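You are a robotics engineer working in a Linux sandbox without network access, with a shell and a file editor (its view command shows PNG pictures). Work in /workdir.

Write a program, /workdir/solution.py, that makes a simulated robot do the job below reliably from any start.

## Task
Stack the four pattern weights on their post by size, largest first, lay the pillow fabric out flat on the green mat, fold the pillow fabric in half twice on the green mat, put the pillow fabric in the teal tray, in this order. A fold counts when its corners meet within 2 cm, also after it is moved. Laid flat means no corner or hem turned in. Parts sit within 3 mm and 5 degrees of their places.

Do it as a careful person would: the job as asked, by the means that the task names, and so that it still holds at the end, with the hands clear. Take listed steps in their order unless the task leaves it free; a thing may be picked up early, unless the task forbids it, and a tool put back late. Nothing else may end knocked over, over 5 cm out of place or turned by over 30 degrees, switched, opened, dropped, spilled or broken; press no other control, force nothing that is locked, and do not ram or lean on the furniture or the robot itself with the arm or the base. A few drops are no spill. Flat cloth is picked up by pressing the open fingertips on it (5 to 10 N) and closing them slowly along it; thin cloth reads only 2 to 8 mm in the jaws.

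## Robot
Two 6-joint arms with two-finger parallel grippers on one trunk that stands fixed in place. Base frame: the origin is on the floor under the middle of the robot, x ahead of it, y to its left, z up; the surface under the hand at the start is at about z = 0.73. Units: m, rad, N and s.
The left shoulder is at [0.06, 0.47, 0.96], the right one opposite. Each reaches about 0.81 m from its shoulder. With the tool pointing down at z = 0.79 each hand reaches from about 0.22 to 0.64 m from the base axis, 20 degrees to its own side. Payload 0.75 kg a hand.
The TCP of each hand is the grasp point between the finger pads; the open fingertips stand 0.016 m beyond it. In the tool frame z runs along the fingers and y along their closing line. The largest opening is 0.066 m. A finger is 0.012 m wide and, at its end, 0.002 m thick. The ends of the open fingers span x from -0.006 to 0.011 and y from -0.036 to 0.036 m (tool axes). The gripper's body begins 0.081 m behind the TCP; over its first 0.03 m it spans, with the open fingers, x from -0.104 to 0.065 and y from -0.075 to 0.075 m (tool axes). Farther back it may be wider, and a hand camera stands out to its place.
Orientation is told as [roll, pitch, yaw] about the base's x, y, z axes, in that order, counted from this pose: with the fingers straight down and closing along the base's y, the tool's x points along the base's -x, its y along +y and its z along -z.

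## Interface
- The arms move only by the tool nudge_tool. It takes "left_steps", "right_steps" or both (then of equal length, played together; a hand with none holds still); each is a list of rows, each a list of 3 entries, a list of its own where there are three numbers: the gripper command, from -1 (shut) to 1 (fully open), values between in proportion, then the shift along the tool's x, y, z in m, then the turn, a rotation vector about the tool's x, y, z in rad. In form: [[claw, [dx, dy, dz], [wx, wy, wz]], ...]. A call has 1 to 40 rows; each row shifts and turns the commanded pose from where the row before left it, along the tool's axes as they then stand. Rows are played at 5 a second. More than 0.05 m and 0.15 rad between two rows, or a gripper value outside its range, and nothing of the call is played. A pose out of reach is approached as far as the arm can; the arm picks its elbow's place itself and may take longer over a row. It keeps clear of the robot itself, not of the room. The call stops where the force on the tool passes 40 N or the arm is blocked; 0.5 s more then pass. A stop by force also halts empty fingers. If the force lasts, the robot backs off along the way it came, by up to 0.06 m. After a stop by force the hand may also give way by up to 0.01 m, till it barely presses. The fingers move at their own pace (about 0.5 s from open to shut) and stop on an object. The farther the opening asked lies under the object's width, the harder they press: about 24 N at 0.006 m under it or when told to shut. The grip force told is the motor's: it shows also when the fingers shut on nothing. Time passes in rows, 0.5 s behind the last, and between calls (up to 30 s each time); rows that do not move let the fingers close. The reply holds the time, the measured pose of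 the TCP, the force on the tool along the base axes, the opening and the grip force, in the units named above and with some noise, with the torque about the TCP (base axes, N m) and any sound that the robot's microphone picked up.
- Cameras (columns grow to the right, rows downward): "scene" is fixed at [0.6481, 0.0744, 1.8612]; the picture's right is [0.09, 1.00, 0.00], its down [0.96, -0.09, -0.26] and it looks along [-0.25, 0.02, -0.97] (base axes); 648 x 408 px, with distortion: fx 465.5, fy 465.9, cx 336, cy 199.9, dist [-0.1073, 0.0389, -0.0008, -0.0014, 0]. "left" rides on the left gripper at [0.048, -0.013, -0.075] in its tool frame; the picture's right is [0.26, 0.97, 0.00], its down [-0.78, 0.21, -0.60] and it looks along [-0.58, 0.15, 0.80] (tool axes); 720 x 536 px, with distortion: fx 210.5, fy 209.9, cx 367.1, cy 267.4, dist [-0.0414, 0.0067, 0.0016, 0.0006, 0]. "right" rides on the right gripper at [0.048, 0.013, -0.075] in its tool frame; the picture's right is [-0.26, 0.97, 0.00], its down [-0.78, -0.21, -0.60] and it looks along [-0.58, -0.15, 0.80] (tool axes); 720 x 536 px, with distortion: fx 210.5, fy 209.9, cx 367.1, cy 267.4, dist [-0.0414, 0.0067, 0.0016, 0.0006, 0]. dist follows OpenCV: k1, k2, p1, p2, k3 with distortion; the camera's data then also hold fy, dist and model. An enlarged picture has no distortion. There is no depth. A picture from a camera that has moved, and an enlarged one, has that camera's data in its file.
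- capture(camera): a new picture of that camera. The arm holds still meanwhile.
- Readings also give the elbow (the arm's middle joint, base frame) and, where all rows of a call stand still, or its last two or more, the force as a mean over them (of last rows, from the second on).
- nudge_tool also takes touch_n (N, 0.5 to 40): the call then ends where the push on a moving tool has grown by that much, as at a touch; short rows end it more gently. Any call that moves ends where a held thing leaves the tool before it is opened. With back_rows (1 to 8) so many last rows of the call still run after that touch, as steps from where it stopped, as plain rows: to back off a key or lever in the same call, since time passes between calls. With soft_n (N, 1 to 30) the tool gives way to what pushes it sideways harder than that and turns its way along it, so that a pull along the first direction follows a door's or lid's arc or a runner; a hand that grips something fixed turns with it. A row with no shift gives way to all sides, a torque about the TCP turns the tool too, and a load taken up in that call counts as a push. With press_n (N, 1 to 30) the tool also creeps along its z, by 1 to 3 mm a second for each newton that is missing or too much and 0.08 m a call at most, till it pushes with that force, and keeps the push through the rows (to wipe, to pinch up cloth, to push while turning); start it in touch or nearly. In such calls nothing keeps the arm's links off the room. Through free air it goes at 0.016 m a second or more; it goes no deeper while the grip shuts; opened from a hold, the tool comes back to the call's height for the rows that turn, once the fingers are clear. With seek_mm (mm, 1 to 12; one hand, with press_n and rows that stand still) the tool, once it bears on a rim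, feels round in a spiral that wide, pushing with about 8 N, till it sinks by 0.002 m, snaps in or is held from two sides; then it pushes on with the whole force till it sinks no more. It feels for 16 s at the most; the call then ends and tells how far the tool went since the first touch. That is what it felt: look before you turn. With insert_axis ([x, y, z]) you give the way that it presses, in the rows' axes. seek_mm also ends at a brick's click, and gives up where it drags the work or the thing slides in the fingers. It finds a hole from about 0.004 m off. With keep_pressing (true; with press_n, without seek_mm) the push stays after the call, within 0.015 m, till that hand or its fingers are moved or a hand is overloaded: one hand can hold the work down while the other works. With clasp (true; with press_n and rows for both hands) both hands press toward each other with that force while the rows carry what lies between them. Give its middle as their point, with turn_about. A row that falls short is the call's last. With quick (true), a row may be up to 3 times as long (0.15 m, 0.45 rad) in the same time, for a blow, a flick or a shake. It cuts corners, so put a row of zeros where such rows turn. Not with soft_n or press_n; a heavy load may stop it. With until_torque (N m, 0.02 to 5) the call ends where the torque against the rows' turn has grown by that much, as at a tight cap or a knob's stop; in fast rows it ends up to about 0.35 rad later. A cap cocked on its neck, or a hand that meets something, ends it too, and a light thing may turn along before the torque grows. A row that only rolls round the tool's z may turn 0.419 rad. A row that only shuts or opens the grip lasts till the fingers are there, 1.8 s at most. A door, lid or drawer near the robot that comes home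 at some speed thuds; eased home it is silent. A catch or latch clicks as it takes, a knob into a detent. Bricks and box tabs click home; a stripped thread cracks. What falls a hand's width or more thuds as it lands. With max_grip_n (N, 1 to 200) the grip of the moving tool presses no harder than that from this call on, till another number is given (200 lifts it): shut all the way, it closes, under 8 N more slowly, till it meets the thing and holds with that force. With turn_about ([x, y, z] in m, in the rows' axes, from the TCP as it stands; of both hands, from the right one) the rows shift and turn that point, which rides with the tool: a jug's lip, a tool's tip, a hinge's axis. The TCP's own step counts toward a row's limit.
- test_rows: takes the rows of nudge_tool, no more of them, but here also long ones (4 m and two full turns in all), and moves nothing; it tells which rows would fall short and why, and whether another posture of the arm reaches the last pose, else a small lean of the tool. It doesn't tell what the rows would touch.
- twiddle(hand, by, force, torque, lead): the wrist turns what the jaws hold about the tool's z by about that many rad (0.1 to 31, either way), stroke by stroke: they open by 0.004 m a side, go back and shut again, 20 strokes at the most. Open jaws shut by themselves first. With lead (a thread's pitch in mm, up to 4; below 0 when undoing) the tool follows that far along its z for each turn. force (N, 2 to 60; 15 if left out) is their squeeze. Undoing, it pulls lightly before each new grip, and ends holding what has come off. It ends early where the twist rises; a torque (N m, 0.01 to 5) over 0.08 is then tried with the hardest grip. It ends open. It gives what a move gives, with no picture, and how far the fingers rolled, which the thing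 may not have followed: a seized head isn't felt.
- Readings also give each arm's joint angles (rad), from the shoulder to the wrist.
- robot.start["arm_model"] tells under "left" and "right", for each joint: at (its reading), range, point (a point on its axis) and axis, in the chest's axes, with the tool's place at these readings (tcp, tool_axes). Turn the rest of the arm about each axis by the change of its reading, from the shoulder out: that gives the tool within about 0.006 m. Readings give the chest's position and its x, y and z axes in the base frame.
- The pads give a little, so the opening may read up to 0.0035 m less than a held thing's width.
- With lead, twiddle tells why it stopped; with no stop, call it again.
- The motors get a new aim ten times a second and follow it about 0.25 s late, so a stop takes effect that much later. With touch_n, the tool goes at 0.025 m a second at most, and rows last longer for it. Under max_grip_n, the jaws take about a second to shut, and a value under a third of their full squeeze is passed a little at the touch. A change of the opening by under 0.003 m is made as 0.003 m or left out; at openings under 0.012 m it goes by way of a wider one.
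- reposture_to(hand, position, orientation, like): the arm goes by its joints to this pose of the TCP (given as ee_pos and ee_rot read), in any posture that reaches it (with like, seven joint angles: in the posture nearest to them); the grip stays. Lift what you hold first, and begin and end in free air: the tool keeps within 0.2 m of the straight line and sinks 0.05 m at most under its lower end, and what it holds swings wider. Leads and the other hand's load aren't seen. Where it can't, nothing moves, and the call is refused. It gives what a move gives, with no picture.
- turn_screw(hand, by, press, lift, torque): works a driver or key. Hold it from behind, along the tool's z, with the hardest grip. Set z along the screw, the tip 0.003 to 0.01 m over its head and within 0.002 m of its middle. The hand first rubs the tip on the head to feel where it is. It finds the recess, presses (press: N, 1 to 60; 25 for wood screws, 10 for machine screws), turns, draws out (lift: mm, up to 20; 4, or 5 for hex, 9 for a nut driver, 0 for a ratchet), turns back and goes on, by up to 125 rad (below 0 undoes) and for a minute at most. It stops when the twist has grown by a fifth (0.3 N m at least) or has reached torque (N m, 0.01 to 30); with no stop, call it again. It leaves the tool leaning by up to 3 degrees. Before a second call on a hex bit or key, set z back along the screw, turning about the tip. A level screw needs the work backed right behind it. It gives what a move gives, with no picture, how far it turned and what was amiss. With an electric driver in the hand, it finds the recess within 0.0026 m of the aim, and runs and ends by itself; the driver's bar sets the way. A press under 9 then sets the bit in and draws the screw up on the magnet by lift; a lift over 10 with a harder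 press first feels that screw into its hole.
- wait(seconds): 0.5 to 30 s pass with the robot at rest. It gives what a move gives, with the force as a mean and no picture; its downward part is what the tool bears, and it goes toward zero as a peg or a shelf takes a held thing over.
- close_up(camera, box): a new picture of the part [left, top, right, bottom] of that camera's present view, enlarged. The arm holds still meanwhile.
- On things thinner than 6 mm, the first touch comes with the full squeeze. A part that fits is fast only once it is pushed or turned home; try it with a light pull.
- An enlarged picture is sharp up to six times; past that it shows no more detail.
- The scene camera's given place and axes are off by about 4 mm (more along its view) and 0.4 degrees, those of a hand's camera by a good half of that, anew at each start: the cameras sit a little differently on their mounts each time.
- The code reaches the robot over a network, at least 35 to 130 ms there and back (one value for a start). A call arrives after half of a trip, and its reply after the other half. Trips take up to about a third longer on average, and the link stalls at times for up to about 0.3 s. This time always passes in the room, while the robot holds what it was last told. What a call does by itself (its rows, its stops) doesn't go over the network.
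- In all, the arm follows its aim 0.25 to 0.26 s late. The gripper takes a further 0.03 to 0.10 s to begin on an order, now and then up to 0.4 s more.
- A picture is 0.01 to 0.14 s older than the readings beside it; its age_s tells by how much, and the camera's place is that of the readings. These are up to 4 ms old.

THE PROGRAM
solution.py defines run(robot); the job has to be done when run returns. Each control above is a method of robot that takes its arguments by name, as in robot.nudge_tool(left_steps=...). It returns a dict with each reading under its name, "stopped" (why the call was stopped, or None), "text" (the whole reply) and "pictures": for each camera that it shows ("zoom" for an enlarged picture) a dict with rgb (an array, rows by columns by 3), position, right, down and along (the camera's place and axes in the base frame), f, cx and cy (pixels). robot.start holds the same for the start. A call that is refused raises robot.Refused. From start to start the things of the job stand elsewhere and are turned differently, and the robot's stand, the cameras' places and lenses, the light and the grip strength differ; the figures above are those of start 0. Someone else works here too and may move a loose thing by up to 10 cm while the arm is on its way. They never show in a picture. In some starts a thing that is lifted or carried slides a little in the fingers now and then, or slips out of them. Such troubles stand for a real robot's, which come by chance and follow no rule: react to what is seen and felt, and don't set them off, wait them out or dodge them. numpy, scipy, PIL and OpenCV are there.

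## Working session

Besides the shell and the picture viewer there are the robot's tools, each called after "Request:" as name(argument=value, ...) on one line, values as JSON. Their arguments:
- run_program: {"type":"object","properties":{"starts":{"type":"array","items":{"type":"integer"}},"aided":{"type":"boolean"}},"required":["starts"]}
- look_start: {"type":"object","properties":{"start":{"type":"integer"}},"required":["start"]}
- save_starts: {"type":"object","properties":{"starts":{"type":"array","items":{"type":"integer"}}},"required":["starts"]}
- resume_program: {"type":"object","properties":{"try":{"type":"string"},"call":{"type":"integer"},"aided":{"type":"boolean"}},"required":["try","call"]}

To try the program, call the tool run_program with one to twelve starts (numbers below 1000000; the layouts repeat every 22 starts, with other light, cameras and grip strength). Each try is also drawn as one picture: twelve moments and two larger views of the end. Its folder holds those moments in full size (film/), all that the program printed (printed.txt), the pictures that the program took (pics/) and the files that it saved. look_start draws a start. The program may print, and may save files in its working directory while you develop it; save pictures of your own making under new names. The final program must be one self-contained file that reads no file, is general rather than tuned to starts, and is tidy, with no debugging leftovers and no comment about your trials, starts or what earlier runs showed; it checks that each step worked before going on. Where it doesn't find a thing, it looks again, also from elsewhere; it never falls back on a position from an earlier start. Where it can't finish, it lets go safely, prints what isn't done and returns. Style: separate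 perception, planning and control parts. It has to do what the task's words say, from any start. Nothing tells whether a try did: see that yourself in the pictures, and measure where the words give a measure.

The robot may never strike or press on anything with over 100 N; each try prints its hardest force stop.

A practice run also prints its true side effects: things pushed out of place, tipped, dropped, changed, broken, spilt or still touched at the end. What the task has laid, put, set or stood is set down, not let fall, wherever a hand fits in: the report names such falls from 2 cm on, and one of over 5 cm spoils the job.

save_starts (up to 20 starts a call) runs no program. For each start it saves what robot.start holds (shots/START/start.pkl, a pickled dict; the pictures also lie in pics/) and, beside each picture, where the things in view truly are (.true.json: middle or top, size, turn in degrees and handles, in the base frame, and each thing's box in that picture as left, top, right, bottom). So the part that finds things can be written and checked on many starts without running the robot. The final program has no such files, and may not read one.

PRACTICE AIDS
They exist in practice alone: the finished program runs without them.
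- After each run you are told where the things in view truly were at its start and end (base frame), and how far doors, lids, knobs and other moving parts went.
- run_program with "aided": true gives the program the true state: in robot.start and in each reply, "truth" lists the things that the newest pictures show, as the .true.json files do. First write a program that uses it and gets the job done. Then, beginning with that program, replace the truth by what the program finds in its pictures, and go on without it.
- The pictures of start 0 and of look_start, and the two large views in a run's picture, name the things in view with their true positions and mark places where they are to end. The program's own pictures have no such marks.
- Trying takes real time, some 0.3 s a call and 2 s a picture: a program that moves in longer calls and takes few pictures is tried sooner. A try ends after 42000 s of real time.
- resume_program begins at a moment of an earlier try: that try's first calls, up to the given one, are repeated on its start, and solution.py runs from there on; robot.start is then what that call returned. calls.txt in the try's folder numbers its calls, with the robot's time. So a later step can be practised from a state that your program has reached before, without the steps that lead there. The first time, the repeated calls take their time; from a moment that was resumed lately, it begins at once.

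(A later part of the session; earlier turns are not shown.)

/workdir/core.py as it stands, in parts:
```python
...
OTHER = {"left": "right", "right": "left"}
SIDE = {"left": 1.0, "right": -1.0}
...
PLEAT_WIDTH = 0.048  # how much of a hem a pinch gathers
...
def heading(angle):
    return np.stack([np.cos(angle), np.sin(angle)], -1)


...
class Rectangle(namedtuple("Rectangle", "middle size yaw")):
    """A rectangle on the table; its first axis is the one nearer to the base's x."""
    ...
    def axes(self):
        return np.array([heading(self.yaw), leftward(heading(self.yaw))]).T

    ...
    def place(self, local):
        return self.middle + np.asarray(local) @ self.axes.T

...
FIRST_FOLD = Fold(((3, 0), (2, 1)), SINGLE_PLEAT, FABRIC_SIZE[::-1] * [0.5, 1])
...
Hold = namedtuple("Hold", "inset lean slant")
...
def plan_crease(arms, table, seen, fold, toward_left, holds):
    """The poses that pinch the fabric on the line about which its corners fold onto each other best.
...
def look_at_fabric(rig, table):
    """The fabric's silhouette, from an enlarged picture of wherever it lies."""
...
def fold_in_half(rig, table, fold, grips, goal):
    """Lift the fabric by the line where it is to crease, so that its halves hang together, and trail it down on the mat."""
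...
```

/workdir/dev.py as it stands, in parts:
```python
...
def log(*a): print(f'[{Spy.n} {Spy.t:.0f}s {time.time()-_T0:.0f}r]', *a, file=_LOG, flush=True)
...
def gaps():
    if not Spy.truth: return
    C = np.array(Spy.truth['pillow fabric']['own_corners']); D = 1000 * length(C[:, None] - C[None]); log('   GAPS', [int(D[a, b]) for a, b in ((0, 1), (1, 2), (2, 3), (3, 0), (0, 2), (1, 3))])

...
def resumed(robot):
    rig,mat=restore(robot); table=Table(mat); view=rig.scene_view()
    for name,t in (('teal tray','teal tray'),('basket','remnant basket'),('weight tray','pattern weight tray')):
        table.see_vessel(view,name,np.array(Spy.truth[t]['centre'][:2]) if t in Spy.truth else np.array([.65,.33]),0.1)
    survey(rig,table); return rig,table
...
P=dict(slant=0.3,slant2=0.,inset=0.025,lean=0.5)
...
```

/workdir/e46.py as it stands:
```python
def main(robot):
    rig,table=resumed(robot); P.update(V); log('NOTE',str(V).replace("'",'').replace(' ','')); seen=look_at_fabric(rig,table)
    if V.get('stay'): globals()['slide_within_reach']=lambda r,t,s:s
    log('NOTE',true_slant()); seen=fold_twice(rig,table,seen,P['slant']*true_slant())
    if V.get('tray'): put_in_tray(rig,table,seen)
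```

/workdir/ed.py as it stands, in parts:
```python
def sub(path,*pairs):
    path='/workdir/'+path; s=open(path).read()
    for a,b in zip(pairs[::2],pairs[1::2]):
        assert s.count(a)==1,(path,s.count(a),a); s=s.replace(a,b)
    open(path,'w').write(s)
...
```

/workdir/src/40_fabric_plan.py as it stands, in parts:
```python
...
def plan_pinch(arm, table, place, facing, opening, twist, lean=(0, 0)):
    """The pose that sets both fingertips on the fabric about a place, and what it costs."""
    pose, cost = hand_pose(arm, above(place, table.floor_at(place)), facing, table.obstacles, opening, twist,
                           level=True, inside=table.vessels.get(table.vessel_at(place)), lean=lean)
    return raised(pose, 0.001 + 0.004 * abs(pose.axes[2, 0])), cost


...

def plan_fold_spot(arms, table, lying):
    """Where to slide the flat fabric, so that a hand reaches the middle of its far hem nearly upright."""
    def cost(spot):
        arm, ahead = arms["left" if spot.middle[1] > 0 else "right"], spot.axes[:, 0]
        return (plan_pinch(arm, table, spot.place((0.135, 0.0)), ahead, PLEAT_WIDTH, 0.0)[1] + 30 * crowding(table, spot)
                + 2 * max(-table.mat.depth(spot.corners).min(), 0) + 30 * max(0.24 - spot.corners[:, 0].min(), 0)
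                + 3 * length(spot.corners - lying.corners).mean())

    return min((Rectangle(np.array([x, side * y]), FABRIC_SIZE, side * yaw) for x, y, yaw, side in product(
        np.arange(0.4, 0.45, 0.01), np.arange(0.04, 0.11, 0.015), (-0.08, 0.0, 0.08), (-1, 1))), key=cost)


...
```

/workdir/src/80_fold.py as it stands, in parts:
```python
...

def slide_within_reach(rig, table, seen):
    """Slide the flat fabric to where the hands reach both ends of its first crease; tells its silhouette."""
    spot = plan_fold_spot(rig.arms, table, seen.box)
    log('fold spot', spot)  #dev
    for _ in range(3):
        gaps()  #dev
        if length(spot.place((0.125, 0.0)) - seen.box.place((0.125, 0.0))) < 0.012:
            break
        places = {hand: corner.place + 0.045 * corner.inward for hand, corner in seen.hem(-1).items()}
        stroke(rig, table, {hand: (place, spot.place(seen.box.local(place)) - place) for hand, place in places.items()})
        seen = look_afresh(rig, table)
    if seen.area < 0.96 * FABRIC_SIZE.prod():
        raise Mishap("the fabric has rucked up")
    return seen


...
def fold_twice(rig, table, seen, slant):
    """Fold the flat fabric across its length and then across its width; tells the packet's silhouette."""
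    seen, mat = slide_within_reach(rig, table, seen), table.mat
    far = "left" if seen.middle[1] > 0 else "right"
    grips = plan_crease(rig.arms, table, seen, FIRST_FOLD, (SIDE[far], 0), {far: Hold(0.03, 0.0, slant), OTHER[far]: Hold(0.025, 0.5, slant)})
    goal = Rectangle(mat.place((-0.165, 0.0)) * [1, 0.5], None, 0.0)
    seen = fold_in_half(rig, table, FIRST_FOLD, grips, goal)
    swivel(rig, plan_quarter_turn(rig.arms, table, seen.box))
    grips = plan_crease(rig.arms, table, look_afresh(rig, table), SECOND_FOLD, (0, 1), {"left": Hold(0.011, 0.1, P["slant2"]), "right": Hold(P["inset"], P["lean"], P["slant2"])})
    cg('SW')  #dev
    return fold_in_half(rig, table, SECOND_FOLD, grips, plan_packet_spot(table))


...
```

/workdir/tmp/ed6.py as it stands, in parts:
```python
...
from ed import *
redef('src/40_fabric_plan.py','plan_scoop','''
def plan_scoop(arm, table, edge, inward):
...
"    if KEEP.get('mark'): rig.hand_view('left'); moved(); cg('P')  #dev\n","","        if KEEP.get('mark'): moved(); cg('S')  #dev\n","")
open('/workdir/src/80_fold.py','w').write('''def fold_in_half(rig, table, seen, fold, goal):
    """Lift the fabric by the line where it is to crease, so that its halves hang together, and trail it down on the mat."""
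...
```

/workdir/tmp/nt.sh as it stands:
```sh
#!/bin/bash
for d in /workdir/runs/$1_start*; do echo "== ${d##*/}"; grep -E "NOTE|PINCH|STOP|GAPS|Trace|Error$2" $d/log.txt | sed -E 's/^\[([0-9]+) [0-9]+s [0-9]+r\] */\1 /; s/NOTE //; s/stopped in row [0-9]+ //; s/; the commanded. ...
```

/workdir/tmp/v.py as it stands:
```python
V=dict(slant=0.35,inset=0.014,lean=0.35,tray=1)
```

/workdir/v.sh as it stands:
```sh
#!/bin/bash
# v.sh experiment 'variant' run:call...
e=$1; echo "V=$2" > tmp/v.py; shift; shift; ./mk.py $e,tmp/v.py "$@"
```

```bash
cd /workdir; cat src/75_fabric.py; cat src/20_fabric_view.py; cat e38.py
```

```text
def look_at_fabric(rig, table):
    """The fabric's silhouette, from an enlarged picture of wherever it lies."""
    for _ in range(3):
        extent = fabric_extent(rig.scene_view())
        if extent is not None:
            top = TopView(rig.scene_view(above(extent.grown(0.05).corners)), extent.middle,
                          length(extent.size) / 2 + 0.05, 0.001, table.floor_at(extent.middle) + 0.003)
            for patch in fabric_patches(top):
                fab(); log('   seen', round(top.area(patch), 4), Silhouette(top, patch).box)  #dev
                return Silhouette(top, patch)
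    raise Mishap("the fabric is not to be seen")


def take_tip(rig, table, hand, tip, bite, later):
    """Pinch a tip of the fabric after a close look at it; its middle line is to run in another direction later.

    Tells the grip."""
    arm, swing = rig.arms[hand], wrapped(bearing(later) - bearing(tip.inward))
    pose, cost = plan_bite(arm, table, tip, bite, swing)
    if cost > 10:
        raise Mishap("a tip of the fabric is out of reach")
    if not travel(rig, {hand: pose}, bite.opening):
        raise Mishap("a hand was stopped on its way")
    if table.vessel_at(tip.place) == "basket":
        return gather(rig, hand, pose)
    tip, _ = tip_near(rig.hand_view(hand), tip)
    closer, cost = plan_bite(arm, table, tip, bite, swing)
    log('closer', (1000 * (closer.point - pose.point)).round(), round(cost, 2))  #dev
    return grip_on(tip, pinch(rig, hand, closer if cost < 10 else pose))


def span_of(rig):
    return float(length(rig.goal("left").point - rig.goal("right").point))


def hang_from(rig, hand, place):
    """Lift the fabric clear of everything by one hand, and bring it over a place."""
    arm, start = rig.arms[hand], rig.goal(hand)
    rig.move({hand: [reaching(arm, np.maximum(start.point, above(start.point, 0.15)), facing_of(start)),
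                     reaching(arm, above(arm.within(start.point, 0.58), 0.56)),
                     reaching(arm, above(arm.within(place, 0.7), 0.55))]}, speed=0.24, rest=2)


def trail(rig, hand, stations):
    """Trail the fabric from the other hand's side across the mat; stations tell the way gone and the height."""
    hang_from(rig, hand, np.array([0.42, -0.15 * SIDE[hand]]))
    first = rig.goal(hand).point[:2]
    rig.move({hand: [reaching(rig.arms[hand], above(first + (0.0, SIDE[hand] * way), height)) for way, height in stations]})


def set_down(rig, table):
    """Lay whatever fabric the hands hold on the mat, and let go of it."""
    hands = [hand for hand in HANDS if rig.jaws[hand] <= FABRIC_GRIP]
    if len(hands) == 2:
        stations = [held_across(table.mat, -0.05, np.clip(span_of(rig), 0.22, 0.34), height) for height in (0.2, 0.02)]
        rig.move(plan_carry(rig.arms, table, {hand: facing_of(rig.goal(hand)) for hand in HANDS}, stations))
    elif hands:
        park(rig, [OTHER[hands[0]]])
        trail(rig, hands[0], [(0.0, 0.42), (0.3, 0.1), (0.32, 0.02)])
    if hands:
        let_go(rig, hands, 0.05)


def hold_out(rig, table, spot, grips, way, stations):
    """Carry the held edge of the fabric through stations, as it is to be laid down going ahead (1) or back (-1)."""
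    ahead, across = spot.axes.T
    facings = {hand: heading(bearing(-way * ahead - SIDE[hand] * across) + grips[hand].skew) for hand in HANDS}
    carry(rig, table, facings, [held_across(spot, *station) for station in stations], 0.15, rest=2)
    fab()  #dev


def sight_hanging_tip(rig, hand, twist):
    """Turn the hanging fabric, bring its lowest tip to the height of a level hand, and find it; None if it is gone."""
    arm, holder = rig.arms[hand], rig.arms[OTHER[hand]]
    top = rig.goal(OTHER[hand]).point
    region = Rectangle(top[:2], np.full(2, 0.22), bearing(arm.outward(top)))
    rig.move({hand: side_pose(arm, above(top, 0.28), 0.2)}, jaws={hand: FULL_OPENING})
    tip = hanging_tip([rig.hand_view(hand)], region._replace(size=region.size * [0, 1]), (0.01, 0.42))
    if tip is None:
        return None
    rise = min(TABLE_Z + 0.15 - tip.point[2], TABLE_Z + 0.63 - top[2])
    height = tip.point[2] + rise - TABLE_Z
    facing = heading(bearing(holder.outward(top)) + twist)
    rig.move({OTHER[hand]: reaching(holder, top + rise * UP, facing)}, rest=2)
    views = []
    for aside in (-0.13, 0.22, 0.03):
        rig.move({hand: side_pose(arm, above(top, height + 0.05), 0.15, SIDE[hand] * aside)}, rest=1)
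        views.append(rig.hand_view(hand, np.concatenate([above(region.grown(-0.03).corners, height + way)
                                                         for way in (-0.05, 0.04)])))
    return hanging_tip(views, region, (max(height - 0.06, 0.08), height + 0.05))


def take_hanging_corner(rig, hand):
    """Take the lowest corner of the fabric that hangs from the other hand, once it is turned edgeways
    to the jaws. Tells the way from grip to grip."""
    arm, holder, twist = rig.arms[hand], OTHER[hand], 0.0
    clear = side_pose(arm, above(rig.goal(holder).point, 0.28), 0.2)
    rig.swing(hand, clear)
    for tolerance in (0.55, 0.55, 0.7, 0.9, 1.6, 1.6):
        tip = sight_hanging_tip(rig, hand, twist)
        log('NOTE tip', tip_error(rig, hand, tip and tip.point))  #dev
        if tip is None:
            break
        askew = wrapped(2 * (tip.plane - bearing(arm.outward(tip.point)))) / 2
        log('NOTE', round(np.degrees(askew)))  #dev
        twist = wrapped(2 * (twist - askew)) / 2 if abs(twist - askew) > 2.2 else twist - askew
        if abs(askew) > tolerance:
            continue
        grip = tip.point + HANGING_GRIP.offset[0] * UP
        rig.move({hand: [side_pose(arm, grip, back) for back in (0.09, 0.03)]})
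        rig.hand_view(hand)  #dev
        rig.steer(hand, side_pose(arm, grip, -0.016))
        rig.set_jaws({hand: AIR_GRIP}, rows=3)
        log('PINCHED', hand, rig.opening(hand))  #dev
        if rig.opening(hand) > AIR_GRIP + 0.0003:
            chord, grip = span_of(rig), grip + 0.05 * UP
            aslant = grip + (chord - 0.04) * unit([0, SIDE[holder], 1])
            rig.move({hand: side_pose(arm, grip), holder: reaching(rig.arms[holder], aslant, facing_of(rig.goal(holder)))})
            rig.swing(hand, side_pose(arm, grip + 0.02 * UP, lean=0.4))
            return chord
        rig.set_jaws({hand: FULL_OPENING})
        rig.move({hand: side_pose(arm, grip, 0.12)})
    rig.swing(hand, side_pose(arm, clear.point, lean=0.3))
    raise Mishap("no corner of the fabric hangs free")


def trail_next_corner(rig, table, spot, hand, chord):
    """Trail the fabric away from the robot, and let go with the hand that has no corner.

    Tells the corner for that hand to take, or None."""
    keeper, span = OTHER[hand], np.clip(chord - 0.012, 0.24, 0.44)
    grips = {keeper: HANGING_GRIP, hand: Grip(None, bearing(facing_of(rig.goal(hand))) + SIDE[hand] * np.pi / 2)}
    lane = Rectangle(np.array([0.3, spot.middle[1] / 2]), None, 0.0)
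    hold_out(rig, table, lane, grips, 0, [(0.12, span - 0.01, 0.4), (0.0, span, 0.4)])
    hold_out(rig, table, lane, grips, 0, [(0.0, span, 0.37), (0.31, span, 0.09)])
    loosed = above(rig.goal(hand).point, 0.04)
    carry(rig, table, {hand: facing_of(rig.goal(hand))}, [{hand: loosed}])
    let_go(rig, [hand], 0.04)
    park(rig, [hand])
    return next_corner(rig.arms[hand], table, look_at_fabric(rig, table), hem_bite(hand, -1), rig.goal(keeper).point, loosed)


def unfurl(rig, table, spot, hand):
    """Open out the fabric that a hand holds by any point. The other hand takes the corner that hangs lowest,
    and the first one then takes the next corner. Till that gives them a long hem, they go on by turns."""
    for _ in range(4):
        if Spy.t > KEEP.get('limit', 1e9): raise StepFailed('time')  #dev
        hang_from(rig, hand, np.array([0.44, 0.03 * SIDE[hand]]))
        corner = trail_next_corner(rig, table, spot, hand, take_hanging_corner(rig, OTHER[hand]))
        if corner is None:
            log('NOTE no corner', held_corners(rig))  #dev
            hand = OTHER[hand]
            continue
        log('NOTE', held_corners(rig), which_corner(corner))  #dev
        grip = take_tip(rig, table, hand, corner, hem_bite(hand, -1), np.array([1.0, -SIDE[hand]]))
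        seen = lay_out(rig, table, spot, {hand: grip, OTHER[hand]: HANGING_GRIP}, -1, HEM_SPAN + 0.015)
        if seen.is_spread():
            return
        if seen.depth(rig.goal(hand).point) < -0.09:
            hand = OTHER[hand]
        let_go(rig, [OTHER[hand]], 0.04)
        park(rig, [OTHER[hand]])
    raise Mishap("the fabric shows no long hem")


def trail_out(rig, table, spot, grips, way, stations):
    """Hang the fabric up by the long hem in the hands and lower it through stations."""
    carry(rig, table, {hand: facing_of(rig.goal(hand)) for hand in HANDS},
          [{hand: above(rig.goal(hand).point, 0.14) for hand in HANDS}])
    hold_out(rig, table, spot, grips, way, [(0.0, stations[0][1] - 0.005, 0.38), stations[0]])
    hold_out(rig, table, spot, grips, way, stations[1:])


def lay_out(rig, table, spot, grips, way, span=HEM_SPAN):
    """Lay the fabric on its spot by the long hem in the hands, going ahead (1) or back (-1), and let go
    if it has spread. Tells its silhouette before that."""
    trail_out(rig, table, spot, grips, way, [(way * (0.14 - short), span, height) for short, height in landing(0.3, 0.024)])
    seen = look_at_fabric(rig, table)
    log('NOTE dis', round(1000 * seen.disorder(-way)), *map(which_corner, seen.hem(-way).values()))  #dev
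    if seen.is_spread():
        unpinch(rig, table, grips, hem_corners(*spot.corners[list(Silhouette.HEMS[way])], way))
    return seen


def take_hem(rig, table, spot, seen, way):
    """Take the far (1) or the near (-1) hem by both its ends; tells the grips."""
    ahead, across = spot.axes.T
    grips = {}
    for hand, corner in seen.hem(way).items():
        grips[hand] = take_tip(rig, table, hand, corner, hem_bite(hand, way), -way * ahead - SIDE[hand] * across)
        if len(grips) == 1:
            rig.move({hand: shifted(rig.goal(hand), -0.03 * SIDE[hand] * across)})
    log('grips', grips)  #dev
    return grips


def spread_out(rig, table, tried):
    """Get the fabric to lie flat on the mat, from whatever state it is in; tells its silhouette."""
    way, stretched = 1, []
    for _ in range(14):
        park(rig)
        survey(rig, table)
        seen, spot = look_at_fabric(rig, table), plan_spot(table)
        on_mat = table.mat.depth(seen.rim).min() > -0.003
        gaps(); log('NOTE', ''.join('xo'[int(o)] for o in seen.open_corners()), round(1000 * seen.deepest_dent()), round(1000 * table.mat.depth(seen.rim).min()))  #dev
        if on_mat and seen.is_flat():
            return seen
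        if Spy.t > KEEP.get('limit', 1e9): raise StepFailed('time')  #dev
        slack = [line for line in (*seen.HEMS.values(), *seen.DIAGONALS) if line not in stretched
                 and seen.shortfall(line) > 0.012 and seen.open_corners()[list(line)].all()]
        if seen.is_spread() and slack:
            stretched.append(max(slack, key=seen.shortfall))
            log('NOTE stretch', *stretched[-1])  #dev
            stroke(rig, table, plan_stretch(seen, stretched[-1]))
            continue
        stretched = []
        if seen.is_spread():
            way = min((-1, 1), key=lambda option: seen.disorder(option) + 0.005 * (option == way))
            log('NOTE relay', way)  #dev
            if not lay_out(rig, table, spot, take_hem(rig, table, spot, seen, way), way).is_spread():
                raise Mishap("a corner has slipped out")
        else:
            hand, tip = plan_heap_grip(rig.arms, table, seen, tried)
            tried.append(tip.place)
            take_tip(rig, table, hand, tip, HEAP_BITE, tip.inward)
            unfurl(rig, table, spot, hand)
    raise Mishap("the fabric does not lie flat")


def tint(rgb):
    """How far colours lie from green toward magenta: about 0 for grey, and the same in light and shade."""
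    light = np.log(cv2.GaussianBlur(np.float32(rgb), (0, 0), 1.0) + 12)
    return light @ np.float32([1, -2, 1])


def orange_coloured(rgb):
    hue, saturation, _ = hue_saturation_value(rgb)
    return (hue > 5) & (hue < 28) & (saturation > 0.4) & (tint(rgb) > 0.13)


def print_of(rgb):
    """The print's figure: high on its lavender leaves, low on its orange ground."""
    light = np.log(np.float32(rgb) + 12)
    return cv2.GaussianBlur(light[..., 2] - light[..., 0], (0, 0), 1.5)


def fabric_patches(top):
    """The parts of a map that show the orange and lavender print, largest first."""
    _, saturation, value = hue_saturation_value(top.rgb)
    tints, orange = tint(top.rgb), orange_coloured(top.rgb)
    if top.area(orange) < 2e-4:
        return []
    bright = value > 0.4 * np.median(value[orange])
    printed = (tints > np.median(tints[orange]) - 0.27) & (bright | (saturation > 0.35))
    printed &= cv2.dilate(np.uint8(orange & bright), top.disc(0.036)) > 0
    return top.patches(top.opened(top.closed(printed, 0.003), 0.003), 4e-4)


Tip = namedtuple("Tip", "place inward angle")


def hem_corners(right, left, way):
    """The corners at the ends of a far (1) or a near (-1) hem, by the hand on their side."""
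    across = unit(left - right)
    return {hand: Tip(place, unit(way * leftward(across) - SIDE[hand] * across), np.pi / 2)
            for hand, place in (("right", right), ("left", left))}


class Silhouette:
    """The fabric's outline on the table."""

    SPACING = 0.002
    HEMS = {-1: (0, 3), 1: (1, 2)}  # the near and the far one, as lines from a right corner to a left one
    DIAGONALS = ((0, 2), (1, 3))
    OPEN_CORNER = 0.026  # the most bluntness that an open corner shows

    def __init__(self, top, patch):
        self.top = top
        self.area = top.area(patch)
        self.middle = top.places[patch].mean(0)
        rim = ndimage.gaussian_filter1d(top.outline(patch), 1.5, axis=0, mode="wrap")
        run = np.r_[0, np.cumsum(length(np.diff(rim, axis=0)))]
        self.rim = np.stack([np.interp(np.arange(0, run[-1], self.SPACING), run, part) for part in rim.T], -1)
        self.box = Rectangle.around(self.rim)

    def depth(self, place):
        """How far a place lies inside the outline; negative outside."""
        return cv2.pointPolygonTest(np.float32(self.rim), (float(place[0]), float(place[1])), True)

    def stretch(self, place, distance):
        """The rim from a place on for some way: anticlockwise, or back if the distance is negative."""
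        steps = np.arange(int(abs(distance) / self.SPACING) + 1) * int(np.sign(distance))
        return self.rim[(np.argmin(length(self.rim - place)) + steps) % len(self.rim)]

    def tip_at(self, place):
        ahead, behind = (unit(self.stretch(place, way)[-1] - place) for way in (0.045, -0.045))
        angle = (bearing(behind) - bearing(ahead)) % (2 * np.pi)
        return Tip(place, heading(bearing(ahead) + angle / 2), angle)

    def tip_toward(self, direction):
        return self.tip_at(self.rim[np.argmax(self.rim @ direction)])

    def tips(self):
        """The outline's pointed places, anticlockwise."""
        angles = np.array([self.tip_at(place).angle for place in self.rim])
        sharpest = angles == ndimage.minimum_filter1d(angles, 31, mode="wrap")
        return [self.tip_at(place) for place in self.rim[sharpest & (angles < 2.3)]]

    def corners(self):
        """The four outermost tips: near right, far right, far left, near left."""
        return [self.tip_toward(outward) for outward in self.box.diagonals]

    def nearest(self, place):
        return self.rim[np.argmin(length(self.rim - place[:2]))]

    def rim_toward(self, direction):
        """Where a line from the middle leaves the outline."""
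        return self.rim[np.argmax(unit(self.rim - self.middle) @ direction)]

    def hem(self, way):
        """The corners of the far (1) or the near (-1) hem, by the hand on their side."""
        return hem_corners(*(self.corners()[index].place for index in self.HEMS[way]), way)

    def bluntness(self, place, outward):
        """How broad a corner's very end is: a corner that is turned in or under ends in a straight edge."""
        end = self.rim[length(self.rim - place) < 0.05] - place
        ways = heading(bearing(outward) + np.linspace(-0.2, 0.2, 5))
        return max(np.ptp(end[end @ way > (end @ way).max() - 0.003] @ leftward(way)) for way in ways)

    def corner_print(self, index):
        """The print in a corner by the millimetre, from 4 mm inside its hems on; rows run along the long one."""
        hems = [self.stretch(self.corners()[index].place, way * (-1) ** index)[12:] for way in (-0.07, 0.07)]
        axes = np.array([unit(hem[-1] - hem[0]) for hem in hems])
        normals = leftward(axes.T).T
        meeting = np.linalg.lstsq(normals, np.sum(normals * np.mean(hems, axis=1), axis=1), rcond=None)[0]
        return print_of(self.top.sample(meeting + 0.001 * np.moveaxis(np.mgrid[4:50, 4:50], 0, -1) @ axes))

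    def open_corners(self):
        """Which corners lie open. The print is mirrored, so an open corner shows the same figure as another."""
        prints = [self.corner_print(index) for index in range(4)]
        likeness = [max(cv2.matchTemplate(other, own[3:-3, 3:-3], cv2.TM_CCOEFF_NORMED).max()
                        for other in prints if other is not own) for own in prints]
        bluntness = [self.bluntness(corner.place, outward) for corner, outward in zip(self.corners(), self.box.diagonals)]
        return (np.array(likeness) > 0.55) & (np.array(bluntness) < self.OPEN_CORNER)

    def shortfall(self, line):
        """By how much two corners lie nearer to each other than on the flat fabric."""
        flat, corners = Rectangle(self.middle, FABRIC_SIZE, 0.0).corners, self.corners()
        return length(flat[line[0]] - flat[line[1]]) - length(corners[line[0]].place - corners[line[1]].place)

    def disorder(self, way):
        """Zero for a far (1) or near (-1) hem that lies at full length with open corners, and more the worse it lies."""
        line = self.HEMS[way]
        return 0.03 * np.sum(~self.open_corners()[list(line)]) + max(self.shortfall(line) - 0.02, 0)

    def deepest_dent(self):
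        """How far the rim falls back behind the straight lines from corner to corner."""
        places = np.array([corner.place for corner in self.corners()])
        return max(-self.depth(place) for place in np.linspace(places, np.roll(places, 1, axis=0), 30).reshape(-1, 2))

    def is_spread(self):
        return self.area > 0.09 and min(map(self.shortfall, self.HEMS.values())) < 0.075

    def is_flat(self):
        return (self.area > 0.972 * FABRIC_SIZE.prod() and self.open_corners().all() and self.deepest_dent() < 0.017
                and max(self.shortfall((index - 1, index)) for index in range(4)) < 0.02)


def tip_near(view, tip, spread=0.022):
    """A tip of the fabric as a closer picture shows it, and whether it lies open; as it was, if it is not to be seen."""
    top = TopView(view, tip.place, 0.13, 0.001, 0.002)
    for patch in fabric_patches(top)[:1]:
        seen = Silhouette(top, patch)
        near = seen.rim[length(seen.rim - tip.place) < spread]
        if len(near):
            place = near[np.argmin(near @ tip.inward)]
            log('blunt', seen.bluntness(place, -tip.inward))  #dev
            return tip._replace(place=place), seen.bluntness(place, -tip.inward) < seen.OPEN_CORNER
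    return tip, False


def upper_corner(top, figure, corner):
    """Where the uppermost layer ends near a corner of the folded fabric, whose long hems run across the table,
    by the figure that the print shows in a corner; None if that figure is not there."""
    edges = sorted(bearing(corner.inward) + np.array([-np.pi / 4, np.pi / 4]), key=lambda edge: abs(np.cos(edge)))
    matches = []
    for skew in np.linspace(-0.3, 0.3, 11):
        places = corner.place + 0.001 * np.moveaxis(np.mgrid[-12:95, -12:95], 0, -1) @ heading(edges + skew)
        scores = cv2.matchTemplate(print_of(top.sample(places))[4:, 4:], figure, cv2.TM_CCOEFF_NORMED)
        matches.append((scores.max(), places[np.unravel_index(np.argmax(scores), scores.shape)]))
    score, place = max(matches, key=lambda match: match[0])
    log('NOTE ncc', round(float(score), 2), top_error(place))  #dev
    return place if score > 0.65 else None


def fabric_extent(view):
    """A rectangle around the fabric, wherever it is on the table; None if it is not to be seen."""
    top = TopView(view, (0.5, 0.0), 0.75, 0.002, 0.02)
    patches = [patch for patch in fabric_patches(top) if top.area(patch) > 0.004]
    return Rectangle.around(top.outline(patches[0])) if patches else None


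# The lowest point of hanging fabric, and the bearing along which the fabric lies flat just above it.
HangingTip = namedtuple("HangingTip", "point plane")


def hanging_tip(views, region, heights):
    """The lowest tip of fabric that hangs over a region, between two heights, as all the pictures
    allow it; None if none hangs there."""
    step = 0.003
    local = np.array(list(product(*(np.arange(-half, half + step / 2, step) for half in region.size / 2))))
    points = np.array([above(region.place(local), height) for height in np.arange(*heights, step)])
    masks = [cv2.erode(cv2.dilate(255 * np.uint8(orange_coloured(view.rgb)), np.ones((13, 13))), np.ones((9, 9)))
             for view in views]
    filled = np.all([view.sample(points, mask) > 127 for view, mask in zip(views, masks)], axis=0)
    levels = np.nonzero(filled.any(1))[0]
    levels = max(np.split(levels, 1 + np.nonzero(np.diff(levels) * step > 0.025)[0]), key=len)
    if len(levels) * step < 0.015:
        return None
    lowest, body = points[levels[0]][filled[levels[0]]][0], points[filled]
    end = body[(length(body - lowest) < 0.05) & (body[:, 2] < lowest[2] + 0.023), :2]
    middle = body[length(body - lowest) < 0.025, :2].mean(0)
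    sights = np.array([bearing(middle - view.pose.point[:2]) for view in views])
    widths = np.ptp(end @ leftward(heading(sights).T), axis=0)
    planes = np.linspace(0, np.pi, 36, endpoint=False)
    misfit = length(0.004 + 0.044 * np.abs(np.sin(planes[:, None] - sights)) - widths)
    return HangingTip(np.r_[middle, lowest[2]], planes[np.argmin(misfit)])


def main(robot):
    rig=Rig(robot); table=Table(calibrate(rig)); KEEP['limit']=V.get('limit',300)
    try: put_fabric_away(rig,table,[]); log('NOTE DONE',round(Spy.t))
    except StepFailed as e: log('NOTE FAILED',e)
```

```bash
cd /workdir; cat src/35_reach.py src/55_hands.py; cat mk.py
```

```text
def hand_shape(opening):
    """Points on the outside of a hand, from the point between its fingertips, in tool axes."""
    halves = [(0.005 + 0.38 * back, opening / 2 + 0.002 + 0.42 * back, back) for back in np.linspace(0, 0.063, 8)]
    halves += [(0.022, 0.076, 0.09), (0.022, 0.05, 0.09), (0.0, 0.076, 0.09), (0.035, 0.035, 0.19)]
    points = [(a * x, b * y, -back) for x, y, back in halves for a, b in product((-1, 1), repeat=2)]
    camera_and_mount = [(0.04, 0.089), (0.06, 0.089), (-0.075, 0.122), (-0.105, 0.11), (-0.118, 0.135)]
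    return np.array(points + [(x, y, -back) for x, back in camera_and_mount for y in (-0.024, 0, 0.024)])


def clearance(obstacles, points, inside=None):
    """How far points lie from the nearest obstacle; the one given as `inside` is hollow."""
    least = np.full(points.shape[:-1], 1.0)
    for obstacle in obstacles:
        aside = obstacle.outline.depth(points) * (1 if obstacle is inside else -1)
        least = np.minimum(least, np.maximum(aside, points[..., 2] - TABLE_Z - obstacle.height))
    return least


def hand_pose(arm, point, facing=None, obstacles=(), opening=0.0, twist=0.0, level=False, inside=None, lean=(0, 0)):
    """The pose that gets the fingertips to a point clear of obstacles, as upright and as nearly
    facing a given way as can be; also what that costs, which is over 10 if it cannot be done.

    twist: how far the hand may be turned from that way.  level: both fingertips at one height.
    lean: the way that the fingers had best point, as long as their angle from upright."""
    outward = arm.outward(point)
    wanted = bearing(outward if facing is None else facing)
    leans = np.arange(-0.6, 1.5, 0.06)
    turns, ahead, aside = (part.ravel() for part in np.meshgrid(
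        np.linspace(-twist, twist, 1 + 2 * int(twist / 0.1)), leans, [0.0] if level else np.linspace(-0.48, 0.48, 9)))
    toward = heading(wanted + turns) if level else outward[None]
    toward = toward * np.where(toward @ outward < 0, -1, 1)[:, None]
    tilts = ahead[:, None] * toward[:, ::-1] * [1, -1] + aside[:, None] * toward
    axes = (Rotation.from_rotvec(np.c_[tilts, np.zeros(len(tilts))])
            * Rotation.from_rotvec((wanted + turns)[:, None] * UP)).as_matrix() @ TOOL_DOWN
    shape = hand_shape(opening)
    body = point + shape @ axes.transpose(0, 2, 1)
    over_table = (body[..., 2] - TABLE_Z)[:, shape[:, 2] < -0.05].min(1)
    gap = np.minimum(clearance(obstacles, body, inside).min(1), over_table)
    short = arm.overreach(point, axes)
    cost = (turns ** 2 + length(tilts + leftward(lean)) ** 2 + 6000 * np.maximum(0.018 - gap, 0) ** 2
            + 10 * (gap < 0) + (short > 0) * (20 + 1000 * short))
    best = np.argmin(cost)
    return Pose(np.asarray(point, float), axes[best]), cost[best]


def reaching(arm, point, facing=None):
    """An easy pose in free air."""
    return hand_pose(arm, point, facing)[0]


def side_pose(arm, point, back=0.0, aside=0.0, lean=1.4):
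    """A nearly level hand in line with its arm, some way back from a point and swung aside about the shoulder."""
    outward = heading(bearing(arm.outward(point)) + aside)
    place = arm.shoulder[:2] + (length(point[:2] - arm.shoulder[:2]) - back) * outward
    return Pose(np.r_[place, point[2]], hand_axes(outward, lean))


def facing_of(pose):
    """The way that a hand would face if it were stood upright."""
    return unit(leftward(-pose.axes[:2, 1]) - pose.axes[:2, 0])


def shifted(pose, shift):
    return Pose(pose.point + np.r_[shift, 0], pose.axes)


def raised(pose, height):
    return Pose(pose.point + height * UP, pose.axes)


def travel(rig, poses, opening=None, rest=0):
    """Go over everything on the table to above the given poses."""
    paths = {}
    for hand, pose in poses.items():
        paths[hand] = [end if end.point[2] > TABLE_Z + TRAVEL_HEIGHT else Pose(above(end.point, TRAVEL_HEIGHT), end.axes)
                       for end in (rig.goal(hand), pose)]
    return rig.move(paths, speed=0.23, jaws=None if opening is None else dict.fromkeys(poses, opening), rest=rest)


def carry(rig, table, facings, stations, speed=0.2, rest=0):
    """Lead the hands that hold the fabric through stations."""
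    if not rig.move(plan_carry(rig.arms, table, facings, stations), speed, rest=rest):
        raise Mishap("a hand was stopped on its way")


def press_down(rig, poses, push=PINCH_PUSH):
    """Set the fingertips of one or both hands down with a push. The soft arms creep aside under it, and are led back."""
    if max(rig.goal(hand).point[2] - pose.point[2] for hand, pose in poses.items()) > 0.025:
        rig.move({hand: raised(pose, 0.012) for hand, pose in poses.items()})
    aims = {hand: Pose(pose.point + rig.miss(hand) - push / 5000 * UP, pose.axes) for hand, pose in poses.items()}
    for stiffness in (3000, 1500, 1200, 1200):
        arrived = rig.move(aims, speed=0.06)
        where(rig, *aims)  #dev
        aims = {hand: raised(shifted(aim, (poses[hand].point - rig.tip(hand).point)[:2]), (rig.push(hand) - push) / stiffness)
                for hand, aim in aims.items() if not push - 3 < rig.push(hand) < push + 6}
        if not (arrived and aims):
            return


def sweep(rig, ends, opening):
    """Draw fingertips that bear on the fabric along the table to their ends."""
    for _ in range(2):
        rig.move({hand: shifted(rig.goal(hand), end - rig.tip(hand).point[:2]) for hand, end in ends.items()},
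                 speed=0.04, jaws=dict.fromkeys(ends, opening))
        where(rig)  #dev
    [rig.hand_view(h) for h in ends if KEEP.get('peek')]  #dev


def lift_off(rig, hands):
    rig.move({hand: Pose(rig.tip(hand).point + 0.07 * UP, rig.goal(hand).axes) for hand in hands}, speed=0.15)


def gather(rig, hand, pose):
    """Take hold of the uppermost fold of a heap: a bunch of folds would tangle in the jaws."""
    for height in np.arange(0.031, 0.0, -0.008):
        rig.set_jaws({hand: HEAP_BITE.opening})
        rig.move({hand: raised(pose, height)}, speed=0.12)
        where(rig, hand); rig.hand_view(hand)  #dev
        rig.set_jaws({hand: AIR_GRIP}, rows=4)
        log('PINCHED', hand, rig.opening(hand))  #dev
        if rig.opening(hand) > 0.0015:
            break
    rig.move({hand: raised(pose, height + 0.03)}, speed=0.1)
    rig.hand_view(hand)  #dev


def pinch(rig, hand, pose):
    """Gather a pleat of the uppermost layer between the fingertips; tells where they were set down."""
    press_down(rig, {hand: pose})
    grip = rig.tip(hand)
    rig.set_jaws({hand: FABRIC_GRIP})
    rig.move({hand: raised(pose, 0.035)}, speed=0.1)
    log('PINCHED', hand, rig.opening(hand)); rig.hand_view(hand)  #dev
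    return grip


def let_go(rig, hands, opening):
    """Open the jaws and draw the fingers straight up."""
    rig.set_jaws(dict.fromkeys(hands, opening))
    lift_off(rig, hands)


def unpinch(rig, table, grips, corners):
    """Set the held corners of a hem down in their places.

    The hands come down toward each other, so that the loose ends trail out behind them and are not
    turned under. The opening fingers then draw the pleats out flat."""
    across = unit(corners["left"].place - corners["right"].place)
    ends = {hand: plan_release(rig.arms[hand], table, grips[hand], corners[hand]) for hand in HANDS}
    rig.move({hand: raised(shifted(end, -0.008 * SIDE[hand] * across), 0.02) for hand, end in ends.items()}, speed=0.12)
    pleats = {hand: end for hand, end in ends.items() if grips[hand] is not HANGING_GRIP}
    press_down(rig, {hand: shifted(end, -0.034 * SIDE[hand] * across) for hand, end in pleats.items()})
    for hand, end in pleats.items():
        sweep(rig, {hand: end.point[:2] + 0.003 * SIDE[hand] * across}, PLEAT_WIDTH)
    lift_off(rig, pleats)
    for hand in set(ends) - set(pleats):
        rig.move({hand: raised(ends[hand], 0.004)}, speed=0.1)
        let_go(rig, [hand], FULL_OPENING)


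def unscoop(rig, hands, outward, opening):
    """Let go of a scooped hem by drawing the outer fingers away, so that it falls outward."""
    rig.move({hand: shifted(rig.goal(hand), opening / 2 * outward) for hand in hands}, 0.04, dict.fromkeys(hands, opening))
    lift_off(rig, hands)


def swivel(rig, paths):
    """Turn folded fabric on the mat under the fingertips."""
    starts = {hand: path[0] for hand, path in paths.items()}
    travel(rig, starts, STROKING_JAWS)
    press_down(rig, starts, 12.0)
    rig.move({hand: [Pose(pose.point + rig.goal(hand).point - path[0].point, pose.axes) for pose in path[1:]]
              for hand, path in paths.items()}, speed=0.06)
    where(rig)  #dev
    lift_off(rig, paths)
    rig.move({hand: shifted(rig.goal(hand), -0.08 * rig.arms[hand].outward(path[-1].point)) for hand, path in paths.items()})


def stroke(rig, table, strokes, push=PINCH_PUSH):
    """Shift the fabric under the fingertips of one or both hands; a stroke tells a place and a shift."""
    plans = {hand: plan_stroke(rig.arms[hand], table, *path) for hand, path in strokes.items()}
    poses = {hand: pose for hand, (pose, _) in plans.items()}
    if max(cost for _, cost in plans.values()) < 10 and travel(rig, poses, STROKING_JAWS):
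        press_down(rig, poses, push)
        sweep(rig, {hand: rig.tip(hand).point[:2] + shift for hand, (_, shift) in strokes.items()}, STROKING_JAWS)
        lift_off(rig, strokes)


#!/usr/bin/env python3
"""mk.py [experiment.py [run call]] : build solution.py"""
import sys, glob, pickle, base64, zlib, re
src=''.join(open(f).read() for f in sorted(glob.glob('/workdir/src/*.py')))
open('/workdir/core.py','w').write(src+'\ndef log(*a): pass\ndef off_truth(*a): pass\ndef top_error(*a): pass\n')
if len(sys.argv)==1:
    out=''.join(l for l in src.splitlines(True) if not l.rstrip().endswith('#dev')).rstrip()+'\n'
else:
    out=src.replace('def run(robot)','def real_run(robot)')+open('/workdir/dev.py').read()+''.join(open(f).read() for f in sys.argv[1].split(','))
    if len(sys.argv)>2:
        D=[]
        for arg in sys.argv[2:]:
            r,n=arg.split(':'); d=pickle.load(open(f'/workdir/runs/{r}/state.pkl','rb')); n=int(n)
            d['state']=d.pop('states')[n]; d['n']=n; d['name']=r; D.append(d)
        out+='\nSTATE=%r\n'%base64.b64encode(zlib.compress(pickle.dumps(D)))
open('/workdir/solution.py','w').write(out); compile(out,'solution.py','exec')
```

```bash
cd /workdir; python3 - <<'E'
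from ed import *
sub('src/40_fabric_plan.py','def plan_fold_spot(arms, table, lying):','def plan_fold_spot(arms, table, lying, slant):',
'''arm, ahead = arms["left" if spot.middle[1] > 0 else "right"], spot.axes[:, 0]
        return (plan_pinch(arm, table, spot.place((0.135, 0.0)), ahead, PLEAT_WIDTH, 0.0)[1]''','''arm, ahead = arms["left" if spot.middle[1] > 0 else "right"], heading(spot.yaw + slant)
        return (plan_pinch(arm, table, spot.place((0.135, 0.0)), ahead, PLEAT_WIDTH, 0.0)[1]''')
sub('src/80_fold.py','def slide_within_reach(rig, table, seen):','def slide_within_reach(rig, table, seen, slant):','plan_fold_spot(rig.arms, table, seen.box)','plan_fold_spot(rig.arms, table, seen.box, slant)','slide_within_reach(rig, table, seen), table.mat','slide_within_reach(rig, table, seen, slant), table.mat')
sub('e46.py','lambda r,t,s:s','lambda r,t,s,k:s')
E
./v.sh e46.py "dict(slant=0.35,inset=0.014,lean=0.35,tray=1)" 069_start7:134
```

```text
(no output)
```

Request:
resume_program(try="069_start7", call=134, aided=true)

```text
start 7: the program ran to its end; ended at 205 s after 16 calls; force stops 0; side effects: none; picture: runs/082_start7/film.png
truly, at the start (base frame, m): weight post middle [0.573, -0.366, 0.772], turned 131.0 degrees; large pattern weight middle [0.403, -0.447, 0.744], turned -94.0 degrees; medium pattern weight middle [0.324, -0.37, 0.744], turned 111.0 degrees; small pattern weight middle [0.325, -0.443, 0.744], turned 1.0 degrees; tiny pattern weight middle [0.408, -0.371, 0.744], turned -94.0 degrees; pillow fabric middle [0.65, 0.318, 0.753], its own corners [[0.746, 0.395, 0.745], [0.574, 0.422, 0.739], [0.54, 0.251, 0.739], [0.741, 0.222, 0.747]], 27% lying open; green mat top [0.475, -0.025, 0.73], turned 90.0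 degrees; fabric tray top [0.394, 0.366, 0.734], turned -94.0 degrees; pattern weight tray middle [0.358, -0.414, 0.736], turned -94.0 degrees; teal tray middle [0.394, 0.366, 0.75], turned -94.0 degrees; remnant basket middle [0.65, 0.315, 0.76], turned -100.0 degrees
truly, at the end (base frame, m): weight post middle [0.573, -0.366, 0.772], turned 131.0 degrees; large pattern weight middle [0.403, -0.447, 0.744], turned -94.0 degrees; medium pattern weight middle [0.324, -0.37, 0.744], turned 111.0 degrees; small pattern weight middle [0.325, -0.443, 0.744], turned 1.0 degrees; tiny pattern weight middle [0.408, -0.371, 0.744], turned -94.0 degrees; pillow fabric middle [0.411, -0.071, 0.731], its own corners [[0.251, -0.291, 0.733], [0.25, 0.137, 0.731], [0.563, 0.145, 0.731], [0.559, -0.29, 0.732]], 99% lying open; green mat top [0.475, -0.025, 0.73], turned 90.0 degrees; fabric tray top [0.394, 0.366, 0.734], turned -94.0 degrees; teal tray middle [0.394, 0.366, 0.75], turned -94.0 degrees; pattern weight tray middle [0.358, -0.414, 0.736], turned -94.0 degrees
y", line 2016, in run
    try: main(spy)
         ~~~~^^^^^
  File "solution.py", line 2084, in main
    log('NOTE',true_slant()); seen=fold_twice(rig,table,seen,P['slant']*true_slant())
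                                   ~~~~~~~~~~^^^^^^^^^^^^^^^^^^^^^^^^^^^^^^^^^^^^^^^^
  File "solution.py", line 1902, in fold_twice
    grips = plan_crease(rig.arms, table, seen, FIRST_FOLD, (SIDE[far], 0), {far: Hold(0.03, 0.0, slant), OTHER[far]: Hold(0.025, 0.5, slant)})
  File "solution.py", line 1057, in plan_crease
    raise Mishap("a crease is out of reach")
<run_path>.Mishap: a crease is out of reach
```

```bash
cd /workdir; tmp/nt.sh 082 '|fold spot|cost'
```

```text
== 082_start7
136 {slant:0.35,inset:0.014,lean:0.35,tray:1}|138 -1.0|138 fold spot Rectangle(middle=array([ 0.4 , -0.07]), size=array([0.31 , 0.435]), yaw=-0.0)|138 GAPS [430, 312, 435, 308, 535, 529]|150 GAPS [428, 313, 435, 308, 536, 527]|150 cost left 0.029501097833258102|150 cost right 23.330157837101194|150 Traceback (most recent call last):|    log('NOTE',true_slant()); seen=fold_twice(rig,table,seen,P['slant']*true_slant())|
```

```bash
cd /workdir; cat > e47.py <<'E'
def main(robot):
    rig,table=resumed(robot); P.update(V); log('NOTE',str(V).replace("'",'').replace(' ','')); seen=look_at_fabric(rig,table); mat=table.mat
    far = "left" if seen.middle[1] > 0 else "right"; gaps()
    grips = plan_crease(rig.arms, table, seen, FIRST_FOLD, (SIDE[far], 0), {far: Hold(0.03, 0.0, V['far']), OTHER[far]: Hold(0.025, 0.5, V['near'])})
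    fold_in_half(rig, table, FIRST_FOLD, grips, Rectangle(mat.place((-0.165, 0.0)) * [1, 0.5], None, 0.0))
E
./v.sh e47.py "dict(far=0.35,near=0.35)" 082_start7:150
```

```text
(no output)
```

Request:
resume_program(try="082_start7", call=150, aided=true)

```text
start 7: the program ran to its end; ended at 243 s after 20 calls; force stops 0; side effects: none; picture: runs/083_start7/film.png
truly, at the start (base frame, m): weight post middle [0.573, -0.366, 0.772], turned 131.0 degrees; large pattern weight middle [0.403, -0.447, 0.744], turned -94.0 degrees; medium pattern weight middle [0.324, -0.37, 0.744], turned 111.0 degrees; small pattern weight middle [0.325, -0.443, 0.744], turned 1.0 degrees; tiny pattern weight middle [0.408, -0.371, 0.744], turned -94.0 degrees; pillow fabric middle [0.65, 0.318, 0.753], its own corners [[0.746, 0.395, 0.745], [0.574, 0.422, 0.739], [0.54, 0.251, 0.739], [0.741, 0.222, 0.747]], 27% lying open; green mat top [0.475, -0.025, 0.73], turned 90.0 degrees; fabric tray top [0.394, 0.366, 0.734], turned -94.0 degrees; pattern weight tray middle [0.358, -0.414, 0.736], turned -94.0 degrees; teal tray middle [0.394, 0.366, 0.75], turned -94.0 degrees; remnant basket middle [0.65, 0.315, 0.76], turned -100.0 degrees
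truly, at the end (base frame, m): weight post middle [0.573, -0.366, 0.772], turned 131.0 degrees; large pattern weight middle [0.403, -0.447, 0.744], turned -94.0 degrees; medium pattern weight middle [0.324, -0.37, 0.744], turned 111.0 degrees; small pattern weight middle [0.325, -0.443, 0.744], turned 1.0 degrees; tiny pattern weight middle [0.408, -0.371, 0.744], turned -94.0 degrees; pillow fabric middle [0.385, -0.023, 0.733], its own corners [[0.503, 0.124, 0.731], [0.495, 0.131, 0.731], [0.501, -0.183, 0.731], [0.429, -0.167, 0.73]], 52% lying open; green mat top [0.475, -0.025, 0.73], turned 90.0 degrees; fabric tray top [0.394, 0.366, 0.734], turned -94.0 degrees; pattern weight tray middle [0.358, -0.414, 0.736], turned -94.0 degrees; teal tray middle [0.394, 0.366, 0.75], turned -94.0 degrees
```

```bash
cd /workdir; tmp/nt.sh 083 '|fold spot|cost'; ./v.sh e47.py "dict(far=0.0,near=-0.6)" 082_start7:150
```

```text
== 083_start7
152 {far:0.35,near:0.35}|154 GAPS [428, 313, 435, 308, 536, 527]|154 cost left 0.02950109783325813|154 cost right 0.057599999999999624|162 Pl0.0023|162 Pr0.0025|163 [-14,10,-25][-59,13,17]|164 [9,-7,0][-71,17,-1]|170 FOLD[8,-7,0][-72,16,-1]|170 size 13.0 12.0 1.026|
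```

Request:
resume_program(try="082_start7", call=150, aided=true)

```text
start 7: the program ran to its end; ended at 248 s after 23 calls; force stops 0; side effects: none; picture: runs/084_start7/film.png
truly, at the start (base frame, m): weight post middle [0.573, -0.366, 0.772], turned 131.0 degrees; large pattern weight middle [0.403, -0.447, 0.744], turned -94.0 degrees; medium pattern weight middle [0.324, -0.37, 0.744], turned 111.0 degrees; small pattern weight middle [0.325, -0.443, 0.744], turned 1.0 degrees; tiny pattern weight middle [0.408, -0.371, 0.744], turned -94.0 degrees; pillow fabric middle [0.65, 0.318, 0.753], its own corners [[0.746, 0.395, 0.745], [0.574, 0.422, 0.739], [0.54, 0.251, 0.739], [0.741, 0.222, 0.747]], 27% lying open; green mat top [0.475, -0.025, 0.73], turned 90.0 degrees; fabric tray top [0.394, 0.366, 0.734], turned -94.0 degrees; pattern weight tray middle [0.358, -0.414, 0.736], turned -94.0 degrees; teal tray middle [0.394, 0.366, 0.75], turned -94.0 degrees; remnant basket middle [0.65, 0.315, 0.76], turned -100.0 degrees
truly, at the end (base frame, m): weight post middle [0.573, -0.366, 0.772], turned 131.0 degrees; large pattern weight middle [0.403, -0.447, 0.744], turned -94.0 degrees; medium pattern weight middle [0.324, -0.37, 0.744], turned 111.0 degrees; small pattern weight middle [0.325, -0.443, 0.744], turned 1.0 degrees; tiny pattern weight middle [0.408, -0.371, 0.744], turned -94.0 degrees; pillow fabric middle [0.408, -0.014, 0.732], its own corners [[0.53, 0.138, 0.731], [0.49, 0.156, 0.731], [0.516, -0.157, 0.731], [0.511, -0.174, 0.731]], 53% lying open; green mat top [0.475, -0.025, 0.73], turned 90.0 degrees; fabric tray top [0.394, 0.366, 0.734], turned -94.0 degrees; pattern weight tray middle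 [0.358, -0.414, 0.736], turned -94.0 degrees; teal tray middle [0.394, 0.366, 0.75], turned -94.0 degrees
```

```bash
cd /workdir; tmp/nt.sh 084 '|fold spot|cost'
```

```text
== 084_start7
152 {far:0.0,near:-0.6}|154 GAPS [428, 313, 435, 308, 536, 527]|154 cost left 0.07975904173793509|154 cost right 0.0899999999999995|162 STOP (left hand): LT|163 Pl0.0023|163 Pr0.0019|164 [-7,-22,-47][-28,-4,3]|167 [39,-19,0][-6,-17,0]|173 FOLD[40,-18,0][-5,-17,0]|173 size 17.0 27.0 1.068|
```

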